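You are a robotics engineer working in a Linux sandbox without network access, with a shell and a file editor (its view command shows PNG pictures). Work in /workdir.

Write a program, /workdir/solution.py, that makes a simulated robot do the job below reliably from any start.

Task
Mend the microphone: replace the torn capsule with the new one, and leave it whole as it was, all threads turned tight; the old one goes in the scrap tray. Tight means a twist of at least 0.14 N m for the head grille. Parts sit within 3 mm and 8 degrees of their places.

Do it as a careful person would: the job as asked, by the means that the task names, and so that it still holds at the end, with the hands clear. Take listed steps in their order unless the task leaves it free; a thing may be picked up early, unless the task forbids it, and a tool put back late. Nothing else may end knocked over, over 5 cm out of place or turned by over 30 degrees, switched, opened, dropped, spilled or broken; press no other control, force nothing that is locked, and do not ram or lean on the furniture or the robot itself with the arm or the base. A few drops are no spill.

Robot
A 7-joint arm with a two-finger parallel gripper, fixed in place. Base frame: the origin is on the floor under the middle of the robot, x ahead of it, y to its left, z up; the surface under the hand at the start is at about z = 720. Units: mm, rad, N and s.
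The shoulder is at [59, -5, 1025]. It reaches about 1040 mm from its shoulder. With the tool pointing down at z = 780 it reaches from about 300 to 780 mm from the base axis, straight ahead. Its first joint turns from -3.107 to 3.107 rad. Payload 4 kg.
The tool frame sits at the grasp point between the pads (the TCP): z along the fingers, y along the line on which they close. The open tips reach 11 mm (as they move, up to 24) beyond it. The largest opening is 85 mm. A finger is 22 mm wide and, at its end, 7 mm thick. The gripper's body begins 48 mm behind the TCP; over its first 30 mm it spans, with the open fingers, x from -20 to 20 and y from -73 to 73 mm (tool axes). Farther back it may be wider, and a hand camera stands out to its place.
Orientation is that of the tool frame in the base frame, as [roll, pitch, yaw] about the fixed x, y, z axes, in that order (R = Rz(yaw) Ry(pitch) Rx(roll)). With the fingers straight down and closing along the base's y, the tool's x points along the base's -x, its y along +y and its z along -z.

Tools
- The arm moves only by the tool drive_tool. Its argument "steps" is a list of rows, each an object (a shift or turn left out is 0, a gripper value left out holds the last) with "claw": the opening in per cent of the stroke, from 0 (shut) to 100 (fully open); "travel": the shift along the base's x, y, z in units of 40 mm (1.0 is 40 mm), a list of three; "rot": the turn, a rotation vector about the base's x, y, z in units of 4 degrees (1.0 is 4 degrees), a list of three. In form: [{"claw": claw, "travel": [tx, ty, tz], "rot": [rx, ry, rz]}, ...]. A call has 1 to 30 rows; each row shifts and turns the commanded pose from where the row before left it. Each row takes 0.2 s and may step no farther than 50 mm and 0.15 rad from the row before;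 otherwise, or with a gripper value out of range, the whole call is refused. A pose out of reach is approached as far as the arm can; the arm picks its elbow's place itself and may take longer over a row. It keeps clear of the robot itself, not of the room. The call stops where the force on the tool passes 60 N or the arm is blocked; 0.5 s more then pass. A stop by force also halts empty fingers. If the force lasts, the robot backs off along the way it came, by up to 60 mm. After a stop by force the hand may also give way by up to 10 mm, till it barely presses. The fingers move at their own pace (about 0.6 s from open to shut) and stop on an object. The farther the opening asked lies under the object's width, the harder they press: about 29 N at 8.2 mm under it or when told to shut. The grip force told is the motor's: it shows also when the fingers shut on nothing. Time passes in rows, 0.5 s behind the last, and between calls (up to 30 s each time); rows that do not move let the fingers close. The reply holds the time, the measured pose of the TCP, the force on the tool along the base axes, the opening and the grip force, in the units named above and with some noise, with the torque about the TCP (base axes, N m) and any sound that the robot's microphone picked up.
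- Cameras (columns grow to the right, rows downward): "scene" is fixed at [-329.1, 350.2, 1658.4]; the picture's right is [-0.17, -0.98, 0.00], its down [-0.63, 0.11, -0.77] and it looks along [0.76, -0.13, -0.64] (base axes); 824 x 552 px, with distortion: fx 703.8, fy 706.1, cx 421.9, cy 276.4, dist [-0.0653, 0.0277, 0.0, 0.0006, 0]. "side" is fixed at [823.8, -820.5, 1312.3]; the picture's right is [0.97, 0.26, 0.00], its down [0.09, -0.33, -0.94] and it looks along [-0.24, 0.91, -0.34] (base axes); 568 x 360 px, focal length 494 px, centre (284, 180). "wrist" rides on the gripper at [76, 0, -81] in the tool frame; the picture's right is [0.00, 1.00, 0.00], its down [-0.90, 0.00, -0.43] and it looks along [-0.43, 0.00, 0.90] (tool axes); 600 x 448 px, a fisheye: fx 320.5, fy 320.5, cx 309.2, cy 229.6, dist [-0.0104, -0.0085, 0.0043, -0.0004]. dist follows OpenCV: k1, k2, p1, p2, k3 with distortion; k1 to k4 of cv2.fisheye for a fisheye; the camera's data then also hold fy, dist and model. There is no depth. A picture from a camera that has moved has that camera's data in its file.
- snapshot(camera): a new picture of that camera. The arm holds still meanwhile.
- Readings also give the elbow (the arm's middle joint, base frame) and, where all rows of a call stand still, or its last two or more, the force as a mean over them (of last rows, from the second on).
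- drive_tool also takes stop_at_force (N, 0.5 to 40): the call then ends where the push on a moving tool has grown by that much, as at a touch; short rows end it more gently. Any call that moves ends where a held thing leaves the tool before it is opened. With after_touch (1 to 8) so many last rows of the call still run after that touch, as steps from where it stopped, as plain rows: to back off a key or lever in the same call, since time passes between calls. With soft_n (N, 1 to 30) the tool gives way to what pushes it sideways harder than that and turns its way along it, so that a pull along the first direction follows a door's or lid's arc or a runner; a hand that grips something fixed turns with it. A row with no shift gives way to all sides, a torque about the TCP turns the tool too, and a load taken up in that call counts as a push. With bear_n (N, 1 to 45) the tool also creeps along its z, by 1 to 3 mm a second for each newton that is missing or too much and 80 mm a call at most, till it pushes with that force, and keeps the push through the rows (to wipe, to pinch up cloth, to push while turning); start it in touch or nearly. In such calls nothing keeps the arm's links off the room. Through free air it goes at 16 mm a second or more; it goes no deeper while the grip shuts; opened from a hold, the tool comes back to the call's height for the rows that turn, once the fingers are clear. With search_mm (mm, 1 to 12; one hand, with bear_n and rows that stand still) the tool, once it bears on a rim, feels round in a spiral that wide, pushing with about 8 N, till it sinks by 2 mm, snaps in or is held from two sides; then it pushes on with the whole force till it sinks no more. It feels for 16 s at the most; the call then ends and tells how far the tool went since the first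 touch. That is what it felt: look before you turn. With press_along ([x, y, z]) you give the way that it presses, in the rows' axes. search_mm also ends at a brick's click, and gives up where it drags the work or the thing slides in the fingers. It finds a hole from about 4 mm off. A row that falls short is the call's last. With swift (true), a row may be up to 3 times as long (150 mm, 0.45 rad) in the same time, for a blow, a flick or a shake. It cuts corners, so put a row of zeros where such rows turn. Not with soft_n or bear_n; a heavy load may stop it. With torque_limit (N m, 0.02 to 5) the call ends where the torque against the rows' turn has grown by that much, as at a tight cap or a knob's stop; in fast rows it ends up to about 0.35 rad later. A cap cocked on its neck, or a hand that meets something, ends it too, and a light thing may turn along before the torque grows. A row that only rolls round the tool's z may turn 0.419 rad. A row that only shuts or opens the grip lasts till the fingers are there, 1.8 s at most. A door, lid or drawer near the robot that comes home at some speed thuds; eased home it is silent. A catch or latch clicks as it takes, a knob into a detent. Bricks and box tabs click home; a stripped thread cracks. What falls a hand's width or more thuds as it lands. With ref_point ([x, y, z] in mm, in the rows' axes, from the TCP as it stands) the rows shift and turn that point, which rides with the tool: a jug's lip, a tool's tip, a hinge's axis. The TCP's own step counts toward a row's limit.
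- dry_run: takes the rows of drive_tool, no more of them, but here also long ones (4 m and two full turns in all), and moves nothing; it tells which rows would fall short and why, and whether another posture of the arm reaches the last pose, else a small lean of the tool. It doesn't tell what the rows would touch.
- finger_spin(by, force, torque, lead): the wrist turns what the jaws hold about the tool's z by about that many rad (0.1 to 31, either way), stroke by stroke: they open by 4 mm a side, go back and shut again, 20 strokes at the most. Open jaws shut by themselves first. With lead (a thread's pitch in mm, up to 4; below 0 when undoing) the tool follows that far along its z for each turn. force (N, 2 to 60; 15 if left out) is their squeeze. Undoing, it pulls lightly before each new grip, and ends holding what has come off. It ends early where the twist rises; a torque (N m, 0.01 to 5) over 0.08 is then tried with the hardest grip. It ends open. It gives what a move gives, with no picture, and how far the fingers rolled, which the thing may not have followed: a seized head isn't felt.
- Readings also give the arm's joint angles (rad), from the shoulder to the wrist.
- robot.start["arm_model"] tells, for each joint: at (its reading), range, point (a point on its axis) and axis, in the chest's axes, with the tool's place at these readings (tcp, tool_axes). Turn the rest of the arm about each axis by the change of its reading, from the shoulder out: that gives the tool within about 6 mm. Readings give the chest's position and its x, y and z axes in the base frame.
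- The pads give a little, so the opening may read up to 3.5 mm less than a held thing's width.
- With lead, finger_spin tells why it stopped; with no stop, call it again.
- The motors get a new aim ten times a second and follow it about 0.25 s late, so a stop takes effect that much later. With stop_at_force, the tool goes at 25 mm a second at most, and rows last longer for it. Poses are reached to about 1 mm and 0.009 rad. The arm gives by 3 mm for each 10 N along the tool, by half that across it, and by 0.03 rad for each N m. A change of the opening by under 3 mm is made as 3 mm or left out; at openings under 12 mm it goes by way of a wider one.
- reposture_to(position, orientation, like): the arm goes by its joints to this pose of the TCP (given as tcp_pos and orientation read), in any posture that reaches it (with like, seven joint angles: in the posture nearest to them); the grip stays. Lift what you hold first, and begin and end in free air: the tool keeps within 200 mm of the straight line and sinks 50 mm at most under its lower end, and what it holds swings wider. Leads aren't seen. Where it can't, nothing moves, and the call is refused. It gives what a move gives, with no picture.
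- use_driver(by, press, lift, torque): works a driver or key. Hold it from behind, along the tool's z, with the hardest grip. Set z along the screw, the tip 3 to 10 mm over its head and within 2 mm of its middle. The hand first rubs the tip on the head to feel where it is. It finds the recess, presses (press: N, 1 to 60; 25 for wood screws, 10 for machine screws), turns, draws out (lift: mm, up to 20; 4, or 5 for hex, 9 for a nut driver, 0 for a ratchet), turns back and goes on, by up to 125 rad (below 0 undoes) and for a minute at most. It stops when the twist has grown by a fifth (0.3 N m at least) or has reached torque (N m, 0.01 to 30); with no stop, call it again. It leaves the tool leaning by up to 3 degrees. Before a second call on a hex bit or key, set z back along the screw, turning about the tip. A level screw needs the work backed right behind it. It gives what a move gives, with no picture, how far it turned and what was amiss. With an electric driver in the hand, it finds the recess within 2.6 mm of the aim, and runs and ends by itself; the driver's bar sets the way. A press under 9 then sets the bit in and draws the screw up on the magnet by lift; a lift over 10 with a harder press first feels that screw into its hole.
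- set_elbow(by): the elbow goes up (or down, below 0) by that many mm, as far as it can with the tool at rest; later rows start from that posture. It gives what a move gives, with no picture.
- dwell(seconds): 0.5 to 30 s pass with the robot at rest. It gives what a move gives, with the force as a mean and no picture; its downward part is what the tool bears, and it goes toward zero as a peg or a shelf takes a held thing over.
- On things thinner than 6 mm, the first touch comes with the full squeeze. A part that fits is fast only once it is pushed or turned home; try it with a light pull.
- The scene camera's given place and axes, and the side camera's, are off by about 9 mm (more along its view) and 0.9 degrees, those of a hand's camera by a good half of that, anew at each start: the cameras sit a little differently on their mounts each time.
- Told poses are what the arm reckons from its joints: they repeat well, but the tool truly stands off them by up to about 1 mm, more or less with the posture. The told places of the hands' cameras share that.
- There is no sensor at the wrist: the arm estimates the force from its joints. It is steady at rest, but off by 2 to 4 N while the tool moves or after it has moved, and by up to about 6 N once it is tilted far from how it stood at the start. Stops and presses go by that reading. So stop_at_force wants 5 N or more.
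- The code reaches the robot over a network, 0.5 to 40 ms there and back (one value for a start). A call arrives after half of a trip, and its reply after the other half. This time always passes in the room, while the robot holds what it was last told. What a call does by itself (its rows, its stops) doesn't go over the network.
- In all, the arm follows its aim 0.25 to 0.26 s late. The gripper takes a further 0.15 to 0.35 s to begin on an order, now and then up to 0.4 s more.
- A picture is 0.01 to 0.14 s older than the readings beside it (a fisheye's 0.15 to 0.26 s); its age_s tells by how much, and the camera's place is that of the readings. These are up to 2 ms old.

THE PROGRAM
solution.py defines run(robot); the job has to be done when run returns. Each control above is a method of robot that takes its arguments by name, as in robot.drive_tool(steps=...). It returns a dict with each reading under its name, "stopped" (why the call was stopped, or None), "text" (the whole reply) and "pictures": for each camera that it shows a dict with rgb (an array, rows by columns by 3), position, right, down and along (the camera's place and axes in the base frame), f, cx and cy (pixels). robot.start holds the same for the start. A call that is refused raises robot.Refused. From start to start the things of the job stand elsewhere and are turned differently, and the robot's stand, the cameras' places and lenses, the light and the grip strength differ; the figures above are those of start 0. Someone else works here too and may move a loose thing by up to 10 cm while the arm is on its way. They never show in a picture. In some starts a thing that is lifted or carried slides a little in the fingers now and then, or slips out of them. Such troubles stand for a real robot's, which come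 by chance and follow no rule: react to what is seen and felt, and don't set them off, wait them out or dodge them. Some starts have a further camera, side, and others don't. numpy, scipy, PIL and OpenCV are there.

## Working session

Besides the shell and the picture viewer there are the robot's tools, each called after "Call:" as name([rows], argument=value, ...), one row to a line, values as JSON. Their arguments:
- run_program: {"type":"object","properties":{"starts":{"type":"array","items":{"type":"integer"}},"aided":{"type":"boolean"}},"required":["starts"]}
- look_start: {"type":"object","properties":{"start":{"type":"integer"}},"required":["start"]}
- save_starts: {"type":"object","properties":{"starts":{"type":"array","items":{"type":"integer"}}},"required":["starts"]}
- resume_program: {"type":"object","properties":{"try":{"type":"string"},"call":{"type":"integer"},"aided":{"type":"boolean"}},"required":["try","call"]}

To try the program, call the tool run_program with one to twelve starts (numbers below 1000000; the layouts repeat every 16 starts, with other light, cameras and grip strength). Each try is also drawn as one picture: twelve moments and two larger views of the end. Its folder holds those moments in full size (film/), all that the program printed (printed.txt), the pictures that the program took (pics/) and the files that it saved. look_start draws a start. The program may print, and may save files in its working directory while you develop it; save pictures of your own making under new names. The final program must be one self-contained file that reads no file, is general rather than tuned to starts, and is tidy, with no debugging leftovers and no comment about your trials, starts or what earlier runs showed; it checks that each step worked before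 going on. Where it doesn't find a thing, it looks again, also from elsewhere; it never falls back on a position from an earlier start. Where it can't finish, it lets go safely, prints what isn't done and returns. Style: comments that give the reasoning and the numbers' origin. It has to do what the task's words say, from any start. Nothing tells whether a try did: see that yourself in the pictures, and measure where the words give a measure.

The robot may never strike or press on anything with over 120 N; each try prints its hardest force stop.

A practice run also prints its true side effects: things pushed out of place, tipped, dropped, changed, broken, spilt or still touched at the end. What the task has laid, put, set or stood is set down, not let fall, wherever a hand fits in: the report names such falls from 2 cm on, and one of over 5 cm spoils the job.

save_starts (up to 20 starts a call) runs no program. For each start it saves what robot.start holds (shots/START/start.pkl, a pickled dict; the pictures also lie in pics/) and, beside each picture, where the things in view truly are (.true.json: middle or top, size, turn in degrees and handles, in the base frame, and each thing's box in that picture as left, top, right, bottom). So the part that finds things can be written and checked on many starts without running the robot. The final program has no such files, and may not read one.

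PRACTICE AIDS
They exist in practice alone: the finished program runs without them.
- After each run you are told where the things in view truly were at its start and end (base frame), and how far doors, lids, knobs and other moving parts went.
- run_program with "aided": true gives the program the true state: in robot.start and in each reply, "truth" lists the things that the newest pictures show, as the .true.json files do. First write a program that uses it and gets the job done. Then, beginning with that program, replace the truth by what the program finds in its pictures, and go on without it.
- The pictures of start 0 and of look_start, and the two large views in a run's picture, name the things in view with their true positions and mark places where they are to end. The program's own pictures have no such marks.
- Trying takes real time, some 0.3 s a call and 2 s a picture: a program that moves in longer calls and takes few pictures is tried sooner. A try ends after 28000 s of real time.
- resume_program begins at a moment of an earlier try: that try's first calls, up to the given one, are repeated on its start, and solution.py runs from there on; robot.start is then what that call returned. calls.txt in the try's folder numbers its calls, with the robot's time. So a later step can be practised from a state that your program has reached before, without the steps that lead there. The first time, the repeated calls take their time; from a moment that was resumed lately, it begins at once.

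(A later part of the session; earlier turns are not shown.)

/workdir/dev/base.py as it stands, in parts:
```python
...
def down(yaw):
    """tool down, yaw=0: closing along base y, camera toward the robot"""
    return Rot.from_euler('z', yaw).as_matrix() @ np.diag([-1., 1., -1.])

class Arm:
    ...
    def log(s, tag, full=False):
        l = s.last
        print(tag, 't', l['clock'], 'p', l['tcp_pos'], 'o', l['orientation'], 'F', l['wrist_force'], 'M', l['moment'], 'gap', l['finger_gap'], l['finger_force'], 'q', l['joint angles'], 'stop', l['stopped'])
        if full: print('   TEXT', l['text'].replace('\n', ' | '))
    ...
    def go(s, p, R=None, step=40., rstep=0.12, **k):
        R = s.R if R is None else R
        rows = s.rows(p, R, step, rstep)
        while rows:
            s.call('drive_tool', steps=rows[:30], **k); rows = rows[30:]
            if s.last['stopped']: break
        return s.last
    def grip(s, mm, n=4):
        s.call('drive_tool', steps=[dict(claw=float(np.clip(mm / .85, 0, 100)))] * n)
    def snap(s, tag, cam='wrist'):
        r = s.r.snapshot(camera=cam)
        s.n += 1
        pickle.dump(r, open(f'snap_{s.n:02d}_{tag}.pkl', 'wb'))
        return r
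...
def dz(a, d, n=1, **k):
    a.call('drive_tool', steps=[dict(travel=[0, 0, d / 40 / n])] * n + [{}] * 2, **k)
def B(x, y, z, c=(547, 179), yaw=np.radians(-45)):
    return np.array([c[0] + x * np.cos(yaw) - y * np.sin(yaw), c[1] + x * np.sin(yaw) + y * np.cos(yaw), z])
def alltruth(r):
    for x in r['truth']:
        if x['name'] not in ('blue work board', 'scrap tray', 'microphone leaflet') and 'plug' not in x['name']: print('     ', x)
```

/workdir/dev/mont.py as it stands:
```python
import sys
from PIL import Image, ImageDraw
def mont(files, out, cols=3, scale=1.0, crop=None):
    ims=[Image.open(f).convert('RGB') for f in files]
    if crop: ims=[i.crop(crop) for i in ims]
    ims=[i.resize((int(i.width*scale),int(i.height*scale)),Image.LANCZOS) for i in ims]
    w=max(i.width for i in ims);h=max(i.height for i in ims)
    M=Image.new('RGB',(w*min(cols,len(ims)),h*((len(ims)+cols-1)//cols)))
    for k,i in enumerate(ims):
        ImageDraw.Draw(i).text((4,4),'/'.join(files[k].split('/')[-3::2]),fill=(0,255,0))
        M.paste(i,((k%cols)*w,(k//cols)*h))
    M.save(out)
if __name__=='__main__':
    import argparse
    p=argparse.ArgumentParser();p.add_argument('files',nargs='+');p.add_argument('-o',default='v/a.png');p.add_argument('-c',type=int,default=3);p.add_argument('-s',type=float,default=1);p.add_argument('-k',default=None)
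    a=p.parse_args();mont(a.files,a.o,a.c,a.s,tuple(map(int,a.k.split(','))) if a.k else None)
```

Call:
resume_program(try="005_start0", call=48, aided=true)

```text
start 0: the program ran to its end; ended at 215 s after 37 calls; force stops 0; side effects: none; picture: runs/006_start0/film.png
truly, at the start (base frame, mm): capsule middle [653.0, 73.0, 761.0], turned -45.0 degrees; head grille middle [568.0, 200.0, 875.0], turned -45.0 degrees; scrap tray top [469.0, 363.0, 736.0], turned -45.0 degrees; announcer microphone middle [568.0, 200.0, 795.0], turned -45.0 degrees; blue work board middle [547.0, 179.0, 733.0], turned -45.0 degrees
truly, at the end (base frame, mm): capsule middle [653.0, 73.0, 761.0], turned -45.0 degrees; pop screen middle [515.0, 63.0, 758.0], turned -42.0 degrees; head grille middle [400.0, 201.0, 768.0], turned 162.0 degrees; torn capsule middle [569.0, 201.0, 873.0], turned -42.0 degrees; scrap tray top [469.0, 363.0, 736.0], turned -45.0 degrees; announcer microphone middle [569.0, 201.0, 795.0], turned -42.0 degrees; blue work board middle [547.0, 179.0, 733.0], turned -45.0 degrees; scrap tray middle [469.0, 363.0, 743.0], turned -45.0 degrees; microphone leaflet middle [721.0, 433.0, 853.0], turned -38.0 degrees; red synthesiser plug middle [887.0, -51.0, 727.0], turned -45.0 degrees
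ncer microphone', 'centre': [569.0, 201.0, 795.0], 'size': [140.0, 140.0, 126.0], 'yaw': -42.0, 'tilt': 0, 'foot_top_z': [732.0, 858.0]}
over t 208.5 p [568.6, 201.3, 905.6] o [-3.138, 0.0, 2.36] F [-1.1, -0.4, -0.5] M [0.16, -0.32, 0.15] gap 85.0 0.0 q [0.082, 0.752, -0.552, 1.325, 0.398, 1.178, 1.695] stop None
over t 210.7 p [569.1, 200.3, 959.8] o [3.14, 0.0, 1.568] F [-0.5, -0.8, -0.8] M [0.38, -0.34, -0.08] gap 85.0 0.0 q [0.175, 0.661, -0.374, 1.244, 0.237, 1.278, 1.025] stop None
      {'name': 'capsule', 'centre': [653.0, 73.0, 761.0], 'size': [32.0, 12.0, 46.0], 'yaw': -45.0, 'tilt': 0, 'foot_top_z': [738.0, 784.0]}
      {'name': 'pop screen', 'centre': [515.0, 63.0, 758.0], 'size': [42.0, 42.0, 53.0], 'yaw': -42.0, 'tilt': 0, 'foot_top_z': [732.0, 785.0]}
      {'name': 'head grille', 'centre': [400.0, 201.0, 768.0], 'size': [55.0, 55.0, 73.0], 'yaw': 162.0, 'tilt': 0, 'foot_top_z': [732.0, 805.0]}
      {'name': 'torn capsule', 'centre': [569.0, 201.0, 873.0], 'size': [32.0, 12.0, 46.0], 'yaw': -42.0, 'tilt': 0, 'foot_top_z': [851.0, 896.0]}
      {'name': 'announcer microphone', 'centre': [569.0, 201.0, 795.0], 'size': [140.0, 140.0, 126.0], 'yaw': -42.0, 'tilt': 0, 'foot_top_z': [732.0, 858.0]}
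over t 211.7 p [569.7, 201.2, 905.8] o [3.138, 0.0, 1.569] F [-0.1, 0.2, -0.6] M [0.12, -0.13, -0.04] gap 85.0 0.1 q [0.178, 0.712, -0.36, 1.332, 0.258, 1.14, 1.004] stop None
over t 213.6 p [568.7, 201.3, 959.5] o [-3.136, -0.002, 0.789] F [-0.4, -0.6, -0.2] M [0.34, -0.13, 0.15] gap 85.0 0.0 q [0.274, 0.641, -0.182, 1.246, 0.108, 1.265, 0.337] stop None
      {'name': 'capsule', 'centre': [653.0, 73.0, 761.0], 'size': [32.0, 12.0, 46.0], 'yaw': -45.0, 'tilt': 0, 'foot_top_z': [738.0, 784.0]}
      {'name': 'pop screen', 'centre': [515.0, 63.0, 758.0], 'size': [42.0, 42.0, 53.0], 'yaw': -42.0, 'tilt': 0, 'foot_top_z': [732.0, 785.0]}
      {'name': 'head grille', 'centre': [400.0, 201.0, 768.0], 'size': [55.0, 55.0, 73.0], 'yaw': 162.0, 'tilt': 0, 'foot_top_z': [732.0, 805.0]}
      {'name': 'torn capsule', 'centre': [569.0, 201.0, 873.0], 'size': [32.0, 12.0, 46.0], 'yaw': -42.0, 'tilt': 0, 'foot_top_z': [851.0, 896.0]}
      {'name': 'announcer microphone', 'centre': [569.0, 201.0, 795.0], 'size': [140.0, 140.0, 126.0], 'yaw': -42.0, 'tilt': 0, 'foot_top_z': [732.0, 858.0]}
over t 214.5 p [569.4, 201.1, 905.5] o [3.14, 0.003, 0.782] F [-0.5, -0.1, 0.1] M [0.08, -0.2, 0.04] gap 85.0 0.0 q [0.281, 0.693, -0.169, 1.333, 0.122, 1.129, 0.318] stop None
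```

```bash
cd /workdir; d=$(ls -d runs/*/ | tail -1); cat $d/printed.txt | grep -v -e "'capsule'" -e grille -e announcer | cut -c1-170; ls $d/pics | grep png; tail -1 $d/calls.txt; python3 dev/mont.py $d/pics/*wrist.png -c 4 -s 0.8
```

```text
s t 182.4 p [567.9, 200.9, 915.5] o [3.138, 0.005, 2.354] F [-1.2, -0.5, -1.0] M [0.16, -0.34, 0.1] gap 85.0 0.1 q [0.091, 0.73, -0.536, 1.325, 0.382, 1.183, 1.698] stop 
over t 183.3 p [568.9, 199.8, 885.7] o [3.134, 0.0, 2.354] F [-0.4, -0.1, -0.1] M [0.09, -0.31, 0.09] gap 85.0 0.1 q [0.086, 0.764, -0.527, 1.365, 0.396, 1.11, 1.689] sto
grip t 185.1 p [569.2, 199.9, 885.8] o [3.134, 0.0, 2.354] F [-0.3, -0.2, -0.2] M [0.1, -0.32, 0.07] gap 46.5 0.0 q [0.086, 0.764, -0.527, 1.365, 0.396, 1.11, 1.691] stop
grip t 186.8 p [569.1, 199.7, 885.9] o [3.136, 0.0, 2.354] F [-1.0, -0.7, -0.1] M [0.06, -0.29, 0.06] gap 42.3 0.4 q [0.086, 0.764, -0.525, 1.365, 0.396, 1.112, 1.691] st
grip t 188.1 p [569.0, 199.7, 886.0] o [3.138, 0.0, 2.354] F [-1.6, -2.4, 0.1] M [0.08, -0.27, 0.09] gap 42.3 18.5 q [0.089, 0.766, -0.525, 1.361, 0.396, 1.117, 1.689] st
up t 189.2 p [569.5, 200.3, 888.4] o [3.14, 0.002, 2.354] F [-1.4, -2.9, -0.6] M [0.09, -0.27, 0.04] gap 42.3 18.7 q [0.091, 0.763, -0.525, 1.356, 0.396, 1.124, 1.689] st
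up t 190.3 p [569.4, 200.5, 889.3] o [3.138, 0.0, 2.354] F [-0.3, -1.0, -1.2] M [0.26, -0.29, 0.09] gap 42.3 18.4 q [0.089, 0.763, -0.527, 1.356, 0.394, 1.124, 1.691] sto
up t 191.4 p [569.4, 200.2, 891.7] o [3.138, 0.0, 2.354] F [0.3, -0.8, -1.3] M [0.21, -0.23, 0.1] gap 42.3 18.3 q [0.087, 0.759, -0.527, 1.353, 0.393, 1.129, 1.693] stop 
up t 192.5 p [569.5, 200.1, 893.5] o [3.138, 0.0, 2.354] F [-0.1, -0.6, -1.4] M [0.21, -0.24, 0.11] gap 42.3 18.2 q [0.087, 0.757, -0.529, 1.349, 0.391, 1.134, 1.693] sto
up t 193.6 p [569.5, 200.4, 895.7] o [3.138, 0.0, 2.354] F [0.1, -0.8, -1.3] M [0.24, -0.2, 0.08] gap 42.3 19.3 q [0.087, 0.756, -0.529, 1.347, 0.391, 1.14, 1.695] stop N
      {'name': 'pop screen', 'centre': [569.0, 201.0, 886.0], 'size': [42.0, 42.0, 53.0], 'yaw': -42.0, 'tilt': 0, 'foot_top_z': [860.0, 913.0]}
up t 195.2 p [569.5, 200.1, 915.9] o [3.138, 0.0, 2.354] F [-0.8, 0.0, -1.2] M [0.09, -0.16, 0.03] gap 42.3 18.4 q [0.086, 0.733, -0.538, 1.318, 0.379, 1.189, 1.705] stop
up t 196.7 p [569.3, 199.9, 936.0] o [3.138, 0.0, 2.354] F [0.0, 0.0, -0.7] M [0.05, -0.11, 0.03] gap 42.3 18.5 q [0.084, 0.714, -0.546, 1.285, 0.367, 1.239, 1.716] stop 
up t 198.2 p [569.5, 200.2, 956.0] o [3.138, 0.0, 2.354] F [0.7, -0.2, -2.3] M [0.1, -0.06, 0.04] gap 42.3 18.8 q [0.086, 0.696, -0.552, 1.246, 0.358, 1.29, 1.726] stop N
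      {'name': 'pop screen', 'centre': [569.0, 201.0, 947.0], 'size': [42.0, 42.0, 53.0], 'yaw': -42.0, 'tilt': 0, 'foot_top_z': [920.0, 973.0]}
      {'name': 'torn capsule', 'centre': [569.0, 201.0, 873.0], 'size': [32.0, 12.0, 46.0], 'yaw': -42.0, 'tilt': 0, 'foot_top_z': [851.0, 896.0]}
over t 199.5 p [514.6, 62.1, 960.2] o [3.14, 0.0, 2.362] F [0.1, -0.5, -0.3] M [0.19, 0.02, 0.14] gap 42.3 19.0 q [-0.258, 0.504, -0.595, 1.576, 0.298, 1.154, 1.96] stop 
over t 201.0 p [516.0, 62.6, 789.8] o [-3.14, 0.002, 2.354] F [-0.9, 0.3, 0.1] M [-0.1, -0.39, 0.01] gap 42.3 19.0 q [-0.161, 0.752, -0.457, 1.78, 0.478, 0.721, 1.798] st
touch t 202.8 p [515.1, 62.8, 768.0] o [-3.138, 0.002, 2.353] F [-0.6, -0.1, 0.2] M [0.02, -0.26, 0.1] gap 42.3 18.7 q [-0.145, 0.792, -0.431, 1.792, 0.504, 0.67, 1.775] 
open t 204.8 p [515.2, 62.8, 768.0] o [-3.138, 0.002, 2.353] F [-0.5, 0.0, -0.1] M [-0.01, -0.27, 0.1] gap 85.0 0.0 q [-0.145, 0.792, -0.433, 1.792, 0.504, 0.67, 1.775] s
over t 206.3 p [515.5, 62.1, 960.1] o [3.136, -0.005, 2.354] F [0.0, -0.3, -2.6] M [0.15, -0.12, 0.07] gap 85.0 0.0 q [-0.272, 0.51, -0.613, 1.574, 0.305, 1.155, 1.95] st
      {'name': 'pop screen', 'centre': [515.0, 63.0, 758.0], 'size': [42.0, 42.0, 53.0], 'yaw': -42.0, 'tilt': 0, 'foot_top_z': [732.0, 785.0]}
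      {'name': 'torn capsule', 'centre': [569.0, 201.0, 873.0], 'size': [32.0, 12.0, 46.0], 'yaw': -42.0, 'tilt': 0, 'foot_top_z': [851.0, 896.0]}
over t 207.6 p [569.3, 200.9, 959.3] o [-3.137, 0.0, 2.358] F [-0.8, -1.2, -0.1] M [0.31, -0.33, 0.07] gap 85.0 0.0 q [0.084, 0.705, -0.569, 1.227, 0.37, 1.318, 1.723] st
      {'name': 'pop screen', 'centre': [515.0, 63.0, 758.0], 'size': [42.0, 42.0, 53.0], 'yaw': -42.0, 'tilt': 0, 'foot_top_z': [732.0, 785.0]}
      {'name': 'torn capsule', 'centre': [569.0, 201.0, 873.0], 'size': [32.0, 12.0, 46.0], 'yaw': -42.0, 'tilt': 0, 'foot_top_z': [851.0, 896.0]}
over t 208.5 p [568.6, 201.3, 905.6] o [-3.138, 0.0, 2.36] F [-1.1, -0.4, -0.5] M [0.16, -0.32, 0.15] gap 85.0 0.0 q [0.082, 0.752, -0.552, 1.325, 0.398, 1.178, 1.695] st
over t 210.7 p [569.1, 200.3, 959.8] o [3.14, 0.0, 1.568] F [-0.5, -0.8, -0.8] M [0.38, -0.34, -0.08] gap 85.0 0.0 q [0.175, 0.661, -0.374, 1.244, 0.237, 1.278, 1.025] st
      {'name': 'pop screen', 'centre': [515.0, 63.0, 758.0], 'size': [42.0, 42.0, 53.0], 'yaw': -42.0, 'tilt': 0, 'foot_top_z': [732.0, 785.0]}
      {'name': 'torn capsule', 'centre': [569.0, 201.0, 873.0], 'size': [32.0, 12.0, 46.0], 'yaw': -42.0, 'tilt': 0, 'foot_top_z': [851.0, 896.0]}
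over t 211.7 p [569.7, 201.2, 905.8] o [3.138, 0.0, 1.569] F [-0.1, 0.2, -0.6] M [0.12, -0.13, -0.04] gap 85.0 0.1 q [0.178, 0.712, -0.36, 1.332, 0.258, 1.14, 1.004] stop
over t 213.6 p [568.7, 201.3, 959.5] o [-3.136, -0.002, 0.789] F [-0.4, -0.6, -0.2] M [0.34, -0.13, 0.15] gap 85.0 0.0 q [0.274, 0.641, -0.182, 1.246, 0.108, 1.265, 0.337
      {'name': 'pop screen', 'centre': [515.0, 63.0, 758.0], 'size': [42.0, 42.0, 53.0], 'yaw': -42.0, 'tilt': 0, 'foot_top_z': [732.0, 785.0]}
      {'name': 'torn capsule', 'centre': [569.0, 201.0, 873.0], 'size': [32.0, 12.0, 46.0], 'yaw': -42.0, 'tilt': 0, 'foot_top_z': [851.0, 896.0]}
over t 214.5 p [569.4, 201.1, 905.5] o [3.14, 0.003, 0.782] F [-0.5, -0.1, 0.1] M [0.08, -0.2, 0.04] gap 85.0 0.0 q [0.281, 0.693, -0.169, 1.333, 0.122, 1.129, 0.318] sto
062_wrist.png
072_wrist.png
076_wrist.png
079_wrist.png
084_wrist.png
086_wrist.png
088_wrist.png
090_wrist.png
092_wrist.png
095_wrist.png
097_wrist.png
098_scene.png
099_side.png
85 214.6 s snapshot
```

View /workdir/v/a.png

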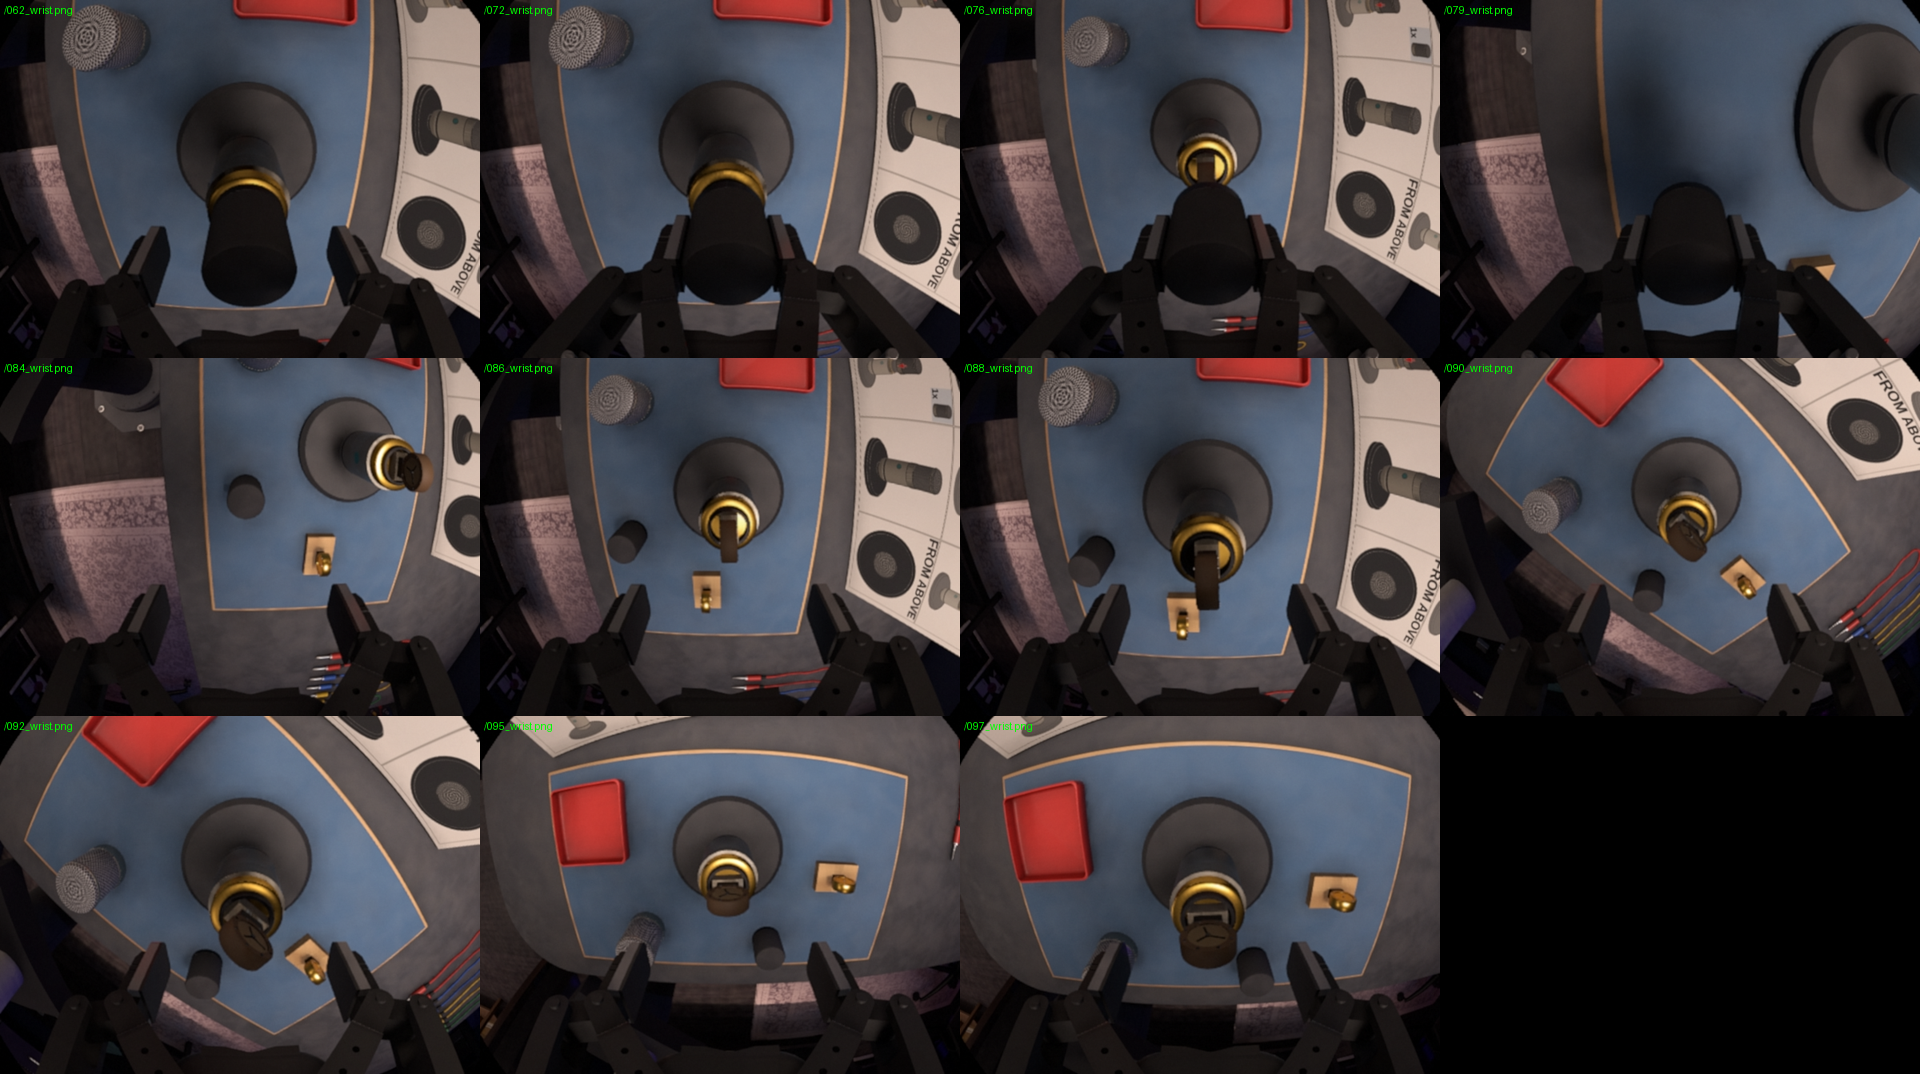

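```bash
cd /workdir; cat > dev/e1.py <<'EOF'
def run(robot):
    a = Arm(robot)
    a.last = robot.dwell(seconds=0.5); a.log('s')
    m = np.array([569, 201, 0.])
    yaw = np.radians(-132)
    a.grip(55)
    a.go([m[0], m[1], 890], down(yaw), step=15); a.log('over')
    a.go([m[0], m[1], 890], down(yaw), step=15); a.log('over')
    a.snap('o')
    for w in (36, 24):
        a.grip(w); a.log('grip')
    a.snap('o')
    for i in range(10):
        dz(a, 1.5); a.log('up')
    alltruth(a.snap('u'))
    dz(a, 20, 3); a.log('up')
    alltruth(a.snap('u'))
    dz(a, 30, 3); a.log('up')
    a.snap('u')
    yaw = np.radians(-45)
    a.go([m[0], m[1], 960], down(yaw)); a.log('over')
    a.go(B(-185, 75, 960), down(yaw)); a.log('over')
    a.go(B(-185, 75, 800), down(yaw)); a.log('over')
    a.snap('held')
    dz(a, -40, 8, stop_at_force=6); a.log('touch')
    alltruth(a.snap('held'))
    a.grip(50); a.log('open')
    alltruth(a.snap('held'))
    a.go(B(-185, 75, 960), down(yaw)); a.log('over')
    alltruth(a.snap('parked'))
    a.grip(85)
    for yaw in np.radians([-42, -132]):
        a.go([m[0], m[1], 960], down(yaw)); a.log('over')
        a.go([m[0], m[1], 880], down(yaw)); a.log('over')
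        a.snap('sock')
        p = np.array([m[0], m[1], 880]) - down(yaw)[:, 0] * 55
        a.go(p, down(yaw)); a.log('over')
        a.snap('sock')
        a.go(p + [0, 0, 80], down(yaw)); a.log('over')
EOF
cat dev/base.py dev/e1.py > solution.py
```

```text
(no output)
```

Call:
resume_program(try="006_start0", call=83, aided=true)

```text
start 0: the program ran to its end; ended at 262 s after 46 calls; force stops 0; side effects: none; picture: runs/007_start0/film.png
truly, at the start (base frame, mm): capsule middle [653.0, 73.0, 761.0], turned -45.0 degrees; head grille middle [568.0, 200.0, 875.0], turned -45.0 degrees; scrap tray top [469.0, 363.0, 736.0], turned -45.0 degrees; announcer microphone middle [568.0, 200.0, 795.0], turned -45.0 degrees; blue work board middle [547.0, 179.0, 733.0], turned -45.0 degrees
truly, at the end (base frame, mm): capsule middle [653.0, 73.0, 761.0], turned -45.0 degrees; pop screen middle [515.0, 63.0, 758.0], turned -42.0 degrees; head grille middle [400.0, 201.0, 768.0], turned 162.0 degrees; torn capsule middle [467.0, 360.0, 759.0], turned 45.0 degrees; scrap tray top [469.0, 363.0, 736.0], turned -45.0 degrees; announcer microphone middle [569.0, 201.0, 795.0], turned -42.0 degrees; blue work board middle [547.0, 179.0, 733.0], turned -45.0 degrees; scrap tray middle [469.0, 363.0, 743.0], turned -45.0 degrees; microphone leaflet middle [721.0, 433.0, 853.0], turned -38.0 degrees
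781.0]}
      {'name': 'announcer microphone', 'centre': [569.0, 201.0, 795.0], 'size': [140.0, 140.0, 126.0], 'yaw': -42.0, 'tilt': 0, 'foot_top_z': [732.0, 858.0]}
over t 248.4 p [469.6, 363.0, 959.3] o [-3.14, 0.005, 2.355] F [-0.2, -0.4, -1.1] M [0.05, -0.18, 0.08] gap 50.0 0.0 q [0.44, 0.698, -0.553, 1.234, 0.363, 1.307, 1.372] stop None
      {'name': 'capsule', 'centre': [653.0, 73.0, 761.0], 'size': [32.0, 12.0, 46.0], 'yaw': -45.0, 'tilt': 0, 'foot_top_z': [738.0, 784.0]}
      {'name': 'pop screen', 'centre': [515.0, 63.0, 758.0], 'size': [42.0, 42.0, 53.0], 'yaw': -42.0, 'tilt': 0, 'foot_top_z': [732.0, 785.0]}
      {'name': 'head grille', 'centre': [400.0, 201.0, 768.0], 'size': [55.0, 55.0, 73.0], 'yaw': 162.0, 'tilt': 0, 'foot_top_z': [732.0, 805.0]}
      {'name': 'torn capsule', 'centre': [467.0, 360.0, 759.0], 'size': [32.0, 12.0, 46.0], 'yaw': 45.0, 'tilt': 0, 'foot_top_z': [736.0, 781.0]}
      {'name': 'announcer microphone', 'centre': [569.0, 201.0, 795.0], 'size': [140.0, 140.0, 126.0], 'yaw': -42.0, 'tilt': 0, 'foot_top_z': [732.0, 858.0]}
over t 252.4 p [568.9, 200.8, 960.7] o [-3.14, -0.003, 2.409] F [0.1, -0.2, 0.0] M [0.08, -0.09, 0.08] gap 85.0 0.0 q [0.08, 0.702, -0.569, 1.229, 0.365, 1.314, 1.775] stop None
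over t 253.7 p [568.5, 200.9, 879.6] o [3.138, 0.0, 2.408] F [-0.2, -1.0, -0.5] M [0.2, -0.17, 0.05] gap 85.0 0.0 q [0.084, 0.777, -0.538, 1.368, 0.412, 1.105, 1.73] stop None
over t 254.6 p [609.9, 163.8, 880.2] o [-3.14, 0.002, 2.408] F [-0.6, 0.7, -0.5] M [-0.12, -0.26, 0.01] gap 85.0 0.0 q [0.024, 0.834, -0.531, 1.246, 0.421, 1.171, 1.834] stop None
over t 255.6 p [610.0, 164.8, 959.9] o [3.141, 0.002, 2.408] F [-1.3, -1.1, -2.0] M [0.22, -0.25, 0.07] gap 85.0 0.1 q [0.031, 0.761, -0.557, 1.114, 0.382, 1.361, 1.873] stop None
over t 258.9 p [569.5, 200.7, 960.2] o [-3.138, 0.0, 0.834] F [0.4, -0.5, -0.9] M [0.2, -0.11, 0.19] gap 85.0 0.1 q [0.267, 0.644, -0.195, 1.239, 0.119, 1.272, 0.375] stop None
over t 260.0 p [569.2, 201.8, 879.4] o [3.14, 0.0, 0.838] F [-1.1, 0.2, -0.5] M [0.08, -0.32, 0.19] gap 85.0 0.0 q [0.272, 0.721, -0.183, 1.372, 0.141, 1.059, 0.356] stop None
over t 260.9 p [531.7, 160.1, 880.9] o [3.138, -0.005, 0.836] F [0.6, -0.5, -0.8] M [0.23, 0.02, 0.23] gap 85.0 0.0 q [0.202, 0.618, -0.194, 1.573, 0.136, 0.96, 0.396] stop None
over t 261.9 p [532.4, 160.2, 959.9] o [3.14, 0.0, 0.847] F [-0.4, 0.2, -1.9] M [0.07, -0.38, 0.05] gap 85.0 0.1 q [0.194, 0.531, -0.211, 1.442, 0.115, 1.18, 0.426] stop None
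```

```bash
cd /workdir; d=$(ls -d runs/*/ | tail -1); cat $d/printed.txt | grep -v -e "'capsule'" -e grille -e "'pop" | sed 's/ q \[.*stop/ /' | cut -c1-170; ls $d/pics | grep png; tail -1 $d/calls.txt; python3 dev/mont.py $d/pics/*wrist.png -c 4 -s 0.8
```

```text
s t 215.6 p [568.9, 201.0, 904.9] o [3.14, 0.003, 0.782] F [-0.5, -0.1, -0.6] M [0.09, -0.2, 0.07] gap 85.0 0.1  None
over t 218.0 p [568.6, 201.0, 889.8] o [3.14, 0.001, 0.839] F [-0.1, -0.7, 0.3] M [0.22, -0.21, 0.15] gap 55.3 0.1  None
over t 218.7 p [569.7, 200.7, 890.3] o [3.14, 0.001, 0.837] F [-0.7, -0.7, -0.2] M [0.22, -0.31, 0.09] gap 55.3 0.0  None
grip t 220.5 p [569.6, 200.7, 890.3] o [3.14, 0.001, 0.837] F [-0.6, -0.6, -0.3] M [0.23, -0.32, 0.09] gap 36.4 0.0  None
grip t 222.2 p [568.8, 201.4, 890.4] o [-3.142, 0.001, 0.839] F [-1.0, -0.7, -0.4] M [0.29, -0.34, 0.1] gap 31.5 22.3  None
up t 223.3 p [568.8, 201.4, 890.4] o [-3.142, 0.001, 0.839] F [-0.3, -0.8, -2.8] M [0.31, -0.34, 0.09] gap 31.5 22.9  None
up t 224.4 p [568.8, 201.4, 890.4] o [-3.142, 0.001, 0.839] F [-0.2, -0.8, -5.8] M [0.3, -0.37, 0.09] gap 31.5 22.3  None
up t 225.5 p [569.0, 201.1, 894.7] o [-3.14, 0.0, 0.84] F [-1.4, 0.7, -0.9] M [0.23, -0.27, 0.03] gap 31.5 22.4  None
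up t 226.6 p [569.1, 201.2, 895.8] o [-3.141, 0.002, 0.84] F [-1.0, 0.3, -1.3] M [0.2, -0.34, 0.04] gap 31.5 22.4  None
up t 227.8 p [569.1, 201.2, 897.6] o [-3.141, 0.002, 0.84] F [-0.4, -0.3, -1.8] M [0.13, -0.27, 0.07] gap 31.5 22.3  None
up t 228.9 p [569.0, 201.1, 899.1] o [-3.141, 0.002, 0.84] F [-0.2, -0.6, -1.9] M [0.17, -0.29, 0.04] gap 31.5 21.8  None
up t 230.0 p [569.0, 201.0, 900.2] o [-3.141, 0.002, 0.84] F [-0.5, -0.8, -1.9] M [0.18, -0.35, 0.07] gap 31.5 22.8  None
up t 231.1 p [568.8, 201.2, 902.3] o [-3.141, 0.002, 0.84] F [-0.7, -0.4, -1.8] M [0.17, -0.4, 0.13] gap 31.5 22.8  None
up t 232.2 p [569.1, 201.1, 903.7] o [-3.141, 0.002, 0.84] F [-0.5, -0.3, -1.7] M [0.15, -0.32, 0.15] gap 31.5 22.4  None
up t 233.3 p [569.2, 201.1, 904.8] o [-3.141, 0.002, 0.84] F [-0.5, -0.3, -2.0] M [0.14, -0.35, 0.19] gap 31.5 22.2  None
      {'name': 'torn capsule', 'centre': [569.0, 200.0, 888.0], 'size': [32.0, 12.0, 46.0], 'yaw': -42.0, 'tilt': 0, 'foot_top_z': [865.0, 910.0]}
      {'name': 'announcer microphone', 'centre': [569.0, 201.0, 795.0], 'size': [140.0, 140.0, 126.0], 'yaw': -42.0, 'tilt': 0, 'foot_top_z': [732.0, 858.0]}
up t 234.8 p [569.2, 200.8, 925.3] o [-3.141, 0.002, 0.84] F [-0.7, -0.5, -1.7] M [0.11, -0.33, 0.07] gap 31.5 22.2  None
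      {'name': 'torn capsule', 'centre': [569.0, 200.0, 908.0], 'size': [32.0, 12.0, 46.0], 'yaw': -42.0, 'tilt': 0, 'foot_top_z': [886.0, 931.0]}
      {'name': 'announcer microphone', 'centre': [569.0, 201.0, 795.0], 'size': [140.0, 140.0, 126.0], 'yaw': -42.0, 'tilt': 0, 'foot_top_z': [732.0, 858.0]}
up t 236.4 p [569.1, 200.3, 955.2] o [-3.141, 0.002, 0.84] F [-1.4, 0.6, -2.1] M [-0.1, -0.38, 0.11] gap 31.5 22.5  None
over t 239.5 p [569.0, 201.7, 960.4] o [3.138, -0.004, 2.349] F [-0.5, 0.0, -1.0] M [-0.06, -0.17, 0.09] gap 31.5 22.0  None
over t 241.0 p [469.9, 363.5, 960.6] o [-3.138, 0.005, 2.362] F [-0.3, -0.4, -1.6] M [0.1, -0.12, -0.03] gap 31.5 21.5  None
over t 242.5 p [469.4, 362.6, 799.5] o [3.14, -0.007, 2.353] F [-0.7, 0.1, -0.8] M [0.05, -0.38, 0.1] gap 31.5 22.2  None
touch t 244.4 p [468.6, 363.5, 775.7] o [3.141, -0.009, 2.353] F [-0.7, -1.1, 0.4] M [0.21, -0.29, 0.05] gap 31.5 22.1 ped in row 7: the force on the tool changed by as m
      {'name': 'torn capsule', 'centre': [469.0, 362.0, 759.0], 'size': [32.0, 12.0, 46.0], 'yaw': 45.0, 'tilt': 6, 'foot_top_z': [735.0, 783.0]}
      {'name': 'announcer microphone', 'centre': [569.0, 201.0, 795.0], 'size': [140.0, 140.0, 126.0], 'yaw': -42.0, 'tilt': 0, 'foot_top_z': [732.0, 858.0]}
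open t 246.2 p [468.3, 362.3, 775.7] o [3.141, -0.009, 2.353] F [-0.2, -0.8, -0.4] M [0.16, -0.27, 0.06] gap 50.0 0.0  None
      {'name': 'torn capsule', 'centre': [467.0, 360.0, 759.0], 'size': [32.0, 12.0, 46.0], 'yaw': 45.0, 'tilt': 0, 'foot_top_z': [736.0, 781.0]}
      {'name': 'announcer microphone', 'centre': [569.0, 201.0, 795.0], 'size': [140.0, 140.0, 126.0], 'yaw': -42.0, 'tilt': 0, 'foot_top_z': [732.0, 858.0]}
over t 248.4 p [469.6, 363.0, 959.3] o [-3.14, 0.005, 2.355] F [-0.2, -0.4, -1.1] M [0.05, -0.18, 0.08] gap 50.0 0.0  None
      {'name': 'torn capsule', 'centre': [467.0, 360.0, 759.0], 'size': [32.0, 12.0, 46.0], 'yaw': 45.0, 'tilt': 0, 'foot_top_z': [736.0, 781.0]}
      {'name': 'announcer microphone', 'centre': [569.0, 201.0, 795.0], 'size': [140.0, 140.0, 126.0], 'yaw': -42.0, 'tilt': 0, 'foot_top_z': [732.0, 858.0]}
over t 252.4 p [568.9, 200.8, 960.7] o [-3.14, -0.003, 2.409] F [0.1, -0.2, 0.0] M [0.08, -0.09, 0.08] gap 85.0 0.0  None
over t 253.7 p [568.5, 200.9, 879.6] o [3.138, 0.0, 2.408] F [-0.2, -1.0, -0.5] M [0.2, -0.17, 0.05] gap 85.0 0.0  None
over t 254.6 p [609.9, 163.8, 880.2] o [-3.14, 0.002, 2.408] F [-0.6, 0.7, -0.5] M [-0.12, -0.26, 0.01] gap 85.0 0.0  None
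over t 255.6 p [610.0, 164.8, 959.9] o [3.141, 0.002, 2.408] F [-1.3, -1.1, -2.0] M [0.22, -0.25, 0.07] gap 85.0 0.1  None
over t 258.9 p [569.5, 200.7, 960.2] o [-3.138, 0.0, 0.834] F [0.4, -0.5, -0.9] M [0.2, -0.11, 0.19] gap 85.0 0.1  None
over t 260.0 p [569.2, 201.8, 879.4] o [3.14, 0.0, 0.838] F [-1.1, 0.2, -0.5] M [0.08, -0.32, 0.19] gap 85.0 0.0  None
over t 260.9 p [531.7, 160.1, 880.9] o [3.138, -0.005, 0.836] F [0.6, -0.5, -0.8] M [0.23, 0.02, 0.23] gap 85.0 0.0  None
over t 261.9 p [532.4, 160.2, 959.9] o [3.14, 0.0, 0.847] F [-0.4, 0.2, -1.9] M [0.07, -0.38, 0.05] gap 85.0 0.1  None
098_wrist.png
103_wrist.png
106_wrist.png
118_wrist.png
120_wrist.png
123_wrist.png
127_wrist.png
129_wrist.png
131_wrist.png
133_wrist.png
138_wrist.png
140_wrist.png
144_wrist.png
146_wrist.png
129 261.9 s drive_tool
```

View /workdir/v/a.png

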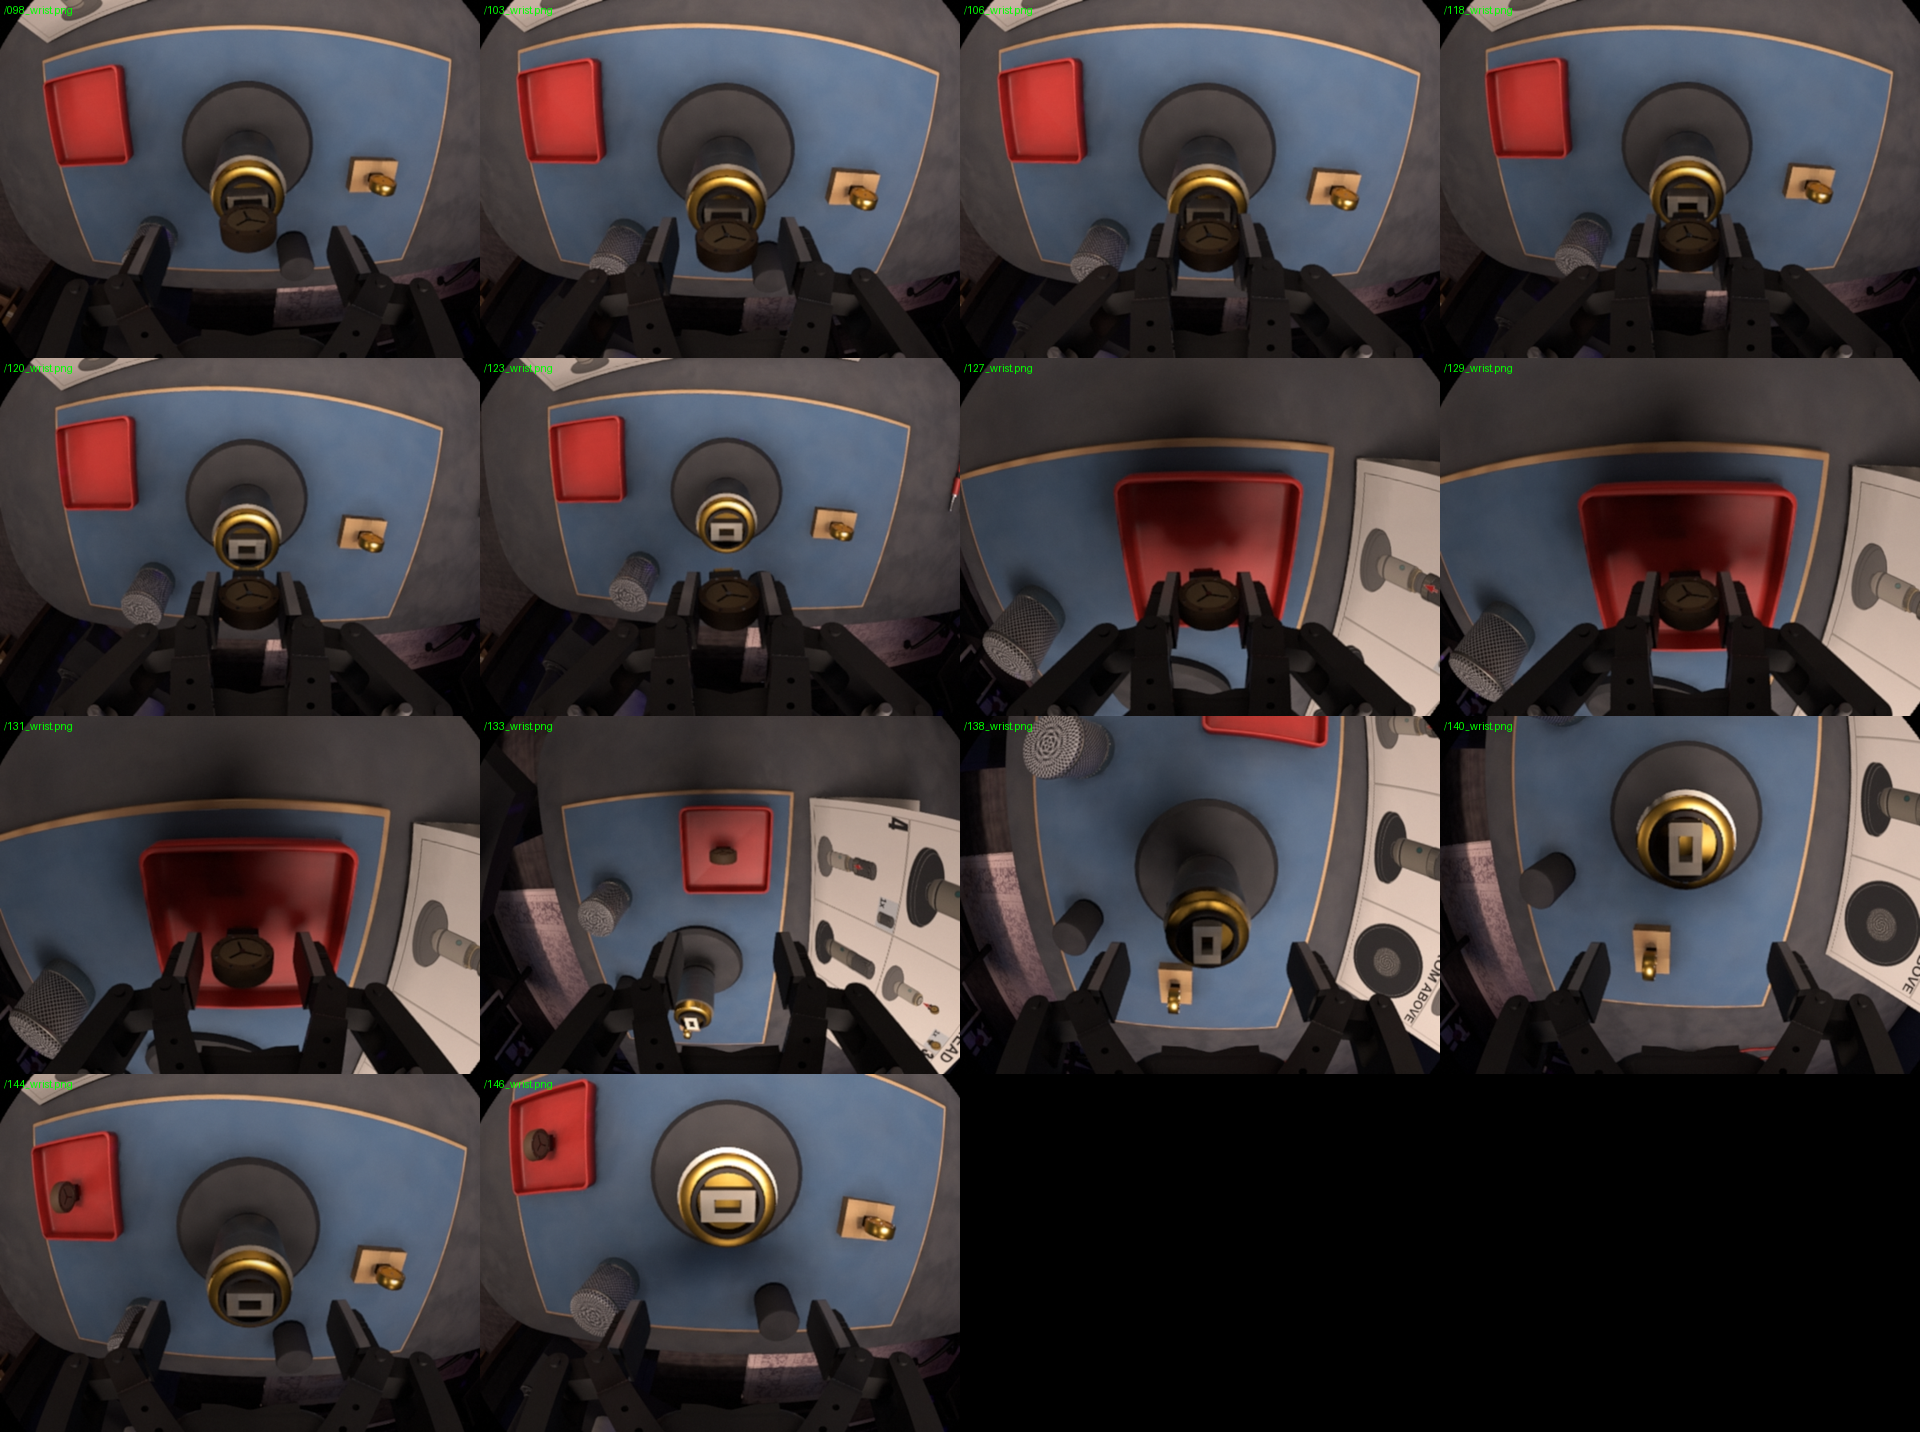

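```bash
cd /workdir; cat > dev/e1.py <<'EOF'
def run(robot):
    a = Arm(robot)
    a.last = robot.dwell(seconds=0.5); a.log('s')
    m = np.array([569, 201, 0.])
    c = B(150, 0, 0)
    yaw = np.radians(-135)
    a.grip(55)
    a.go([c[0], c[1], 950], down(yaw)); a.log('over')
    a.go([c[0], c[1], 810], down(yaw)); a.log('over')
    a.snap('o')
    a.go([c[0], c[1], 777], down(yaw), step=15); a.log('over')
    a.go([c[0], c[1], 777], down(yaw), step=15); a.log('over')
    a.snap('o')
    for w in (36, 20):
        a.grip(w); a.log('grip')
    alltruth(a.snap('o'))
    for i in range(6):
        dz(a, 2); a.log('up')
    alltruth(a.snap('u'))
    a.go([c[0], c[1], 950], down(yaw)); a.log('over')
    a.snap('u'); a.snap('u', 'scene'); a.snap('u', 'side')
    yaw = np.radians(-132)
    a.go([m[0], m[1], 950], down(yaw)); a.log('over')
    a.go([m[0], m[1], 902], down(yaw)); a.log('over')
    a.go([m[0], m[1], 902], down(yaw)); a.log('over')
    alltruth(a.snap('u'))
    for i in range(16):
        dz(a, -1.5); a.log('dn'); 
        if 'click' in a.last['text'] or 'sound' in a.last['text']: print(a.last['text'])
        if a.last['wrist_force'][2] > 18: break
    alltruth(a.snap('u'))
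EOF
cat dev/base.py dev/e1.py > solution.py
```

```text
(no output)
```

Call:
resume_program(try="007_start0", call=129, aided=true)

```text
start 0: the program ran to its end; ended at 302 s after 42 calls; force stops 0; side effects: mic capsule is still touched; picture: runs/008_start0/film.png
truly, at the start (base frame, mm): capsule middle [653.0, 73.0, 761.0], turned -45.0 degrees; head grille middle [568.0, 200.0, 875.0], turned -45.0 degrees; scrap tray top [469.0, 363.0, 736.0], turned -45.0 degrees; announcer microphone middle [568.0, 200.0, 795.0], turned -45.0 degrees; blue work board middle [547.0, 179.0, 733.0], turned -45.0 degrees
truly, at the end (base frame, mm): capsule middle [569.0, 201.0, 874.0], turned -42.0 degrees; pop screen middle [515.0, 63.0, 758.0], turned -42.0 degrees; head grille middle [400.0, 201.0, 768.0], turned 162.0 degrees; torn capsule middle [470.0, 362.0, 759.0], turned 45.0 degrees; scrap tray top [469.0, 363.0, 736.0], turned -45.0 degrees; announcer microphone middle [569.0, 201.0, 795.0], turned -42.0 degrees; blue work board middle [547.0, 179.0, 733.0], turned -45.0 degrees; scrap tray middle [469.0, 363.0, 743.0], turned -45.0 degrees; microphone leaflet middle [721.0, 433.0, 853.0], turned -38.0 degrees; red synthesiser plug middle [887.0, -51.0, 727.0], turned -45.0 degrees
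.1 p [568.8, 201.6, 893.2] o [3.135, 0.002, 0.833] F [-0.7, -0.4, -0.4] M [0.09, -0.07, 0.09] gap 31.5 28.3 q [0.276, 0.703, -0.182, 1.358, 0.14, 1.091, 0.353] stop None
dn t 293.2 p [568.6, 201.3, 891.6] o [3.135, 0.0, 0.833] F [-0.3, -0.5, 0.4] M [0.12, -0.15, 0.12] gap 31.5 28.6 q [0.276, 0.703, -0.182, 1.361, 0.14, 1.086, 0.351] stop None
dn t 294.3 p [568.7, 201.6, 891.0] o [3.135, 0.0, 0.833] F [-0.1, -0.4, 1.3] M [0.07, -0.17, 0.13] gap 31.5 28.4 q [0.278, 0.705, -0.182, 1.361, 0.14, 1.084, 0.351] stop None
dn t 295.4 p [568.7, 201.6, 890.9] o [3.135, 0.0, 0.833] F [-0.8, -0.7, 4.5] M [0.08, -0.14, 0.13] gap 31.5 28.1 q [0.276, 0.705, -0.182, 1.363, 0.14, 1.084, 0.353] stop None
dn t 296.6 p [568.7, 201.6, 890.9] o [3.135, -0.002, 0.833] F [-1.3, -1.0, 6.1] M [0.09, -0.12, 0.13] gap 31.5 28.4 q [0.276, 0.705, -0.182, 1.363, 0.14, 1.082, 0.353] stop None
dn t 297.7 p [568.7, 201.6, 890.8] o [3.135, -0.002, 0.833] F [-2.2, -1.3, 9.2] M [0.08, -0.08, 0.15] gap 31.5 28.4 q [0.276, 0.705, -0.182, 1.363, 0.14, 1.082, 0.353] stop None
dn t 298.8 p [568.8, 201.6, 890.8] o [3.135, -0.002, 0.833] F [-2.7, -1.7, 10.9] M [0.08, -0.04, 0.15] gap 31.5 28.7 q [0.276, 0.705, -0.182, 1.363, 0.14, 1.082, 0.353] stop None
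dn t 299.9 p [568.8, 201.6, 890.7] o [3.135, -0.002, 0.833] F [-3.6, -2.1, 14.1] M [0.08, -0.02, 0.16] gap 31.5 28.2 q [0.276, 0.705, -0.182, 1.363, 0.14, 1.08, 0.353] stop None
dn t 301.0 p [568.8, 201.7, 890.7] o [3.135, -0.004, 0.832] F [-4.0, -2.2, 15.6] M [0.06, 0.0, 0.16] gap 31.5 28.7 q [0.276, 0.705, -0.182, 1.365, 0.14, 1.08, 0.353] stop None
dn t 302.1 p [569.2, 201.7, 890.2] o [3.133, -0.005, 0.832] F [-4.5, -2.4, 18.4] M [0.04, -0.05, 0.17] gap 31.5 28.9 q [0.276, 0.705, -0.182, 1.367, 0.141, 1.075, 0.351] stop None
      {'name': 'capsule', 'centre': [569.0, 201.0, 874.0], 'size': [32.0, 12.0, 46.0], 'yaw': -42.0, 'tilt': 1, 'foot_top_z': [851.0, 897.0]}
      {'name': 'pop screen', 'centre': [515.0, 63.0, 758.0], 'size': [42.0, 42.0, 53.0], 'yaw': -42.0, 'tilt': 0, 'foot_top_z': [732.0, 785.0]}
      {'name': 'head grille', 'centre': [400.0, 201.0, 768.0], 'size': [55.0, 55.0, 73.0], 'yaw': 162.0, 'tilt': 0, 'foot_top_z': [732.0, 805.0]}
      {'name': 'torn capsule', 'centre': [470.0, 362.0, 759.0], 'size': [32.0, 12.0, 46.0], 'yaw': 45.0, 'tilt': 0, 'foot_top_z': [736.0, 781.0]}
      {'name': 'announcer microphone', 'centre': [569.0, 201.0, 795.0], 'size': [140.0, 140.0, 126.0], 'yaw': -42.0, 'tilt': 0, 'foot_top_z': [732.0, 858.0]}
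```

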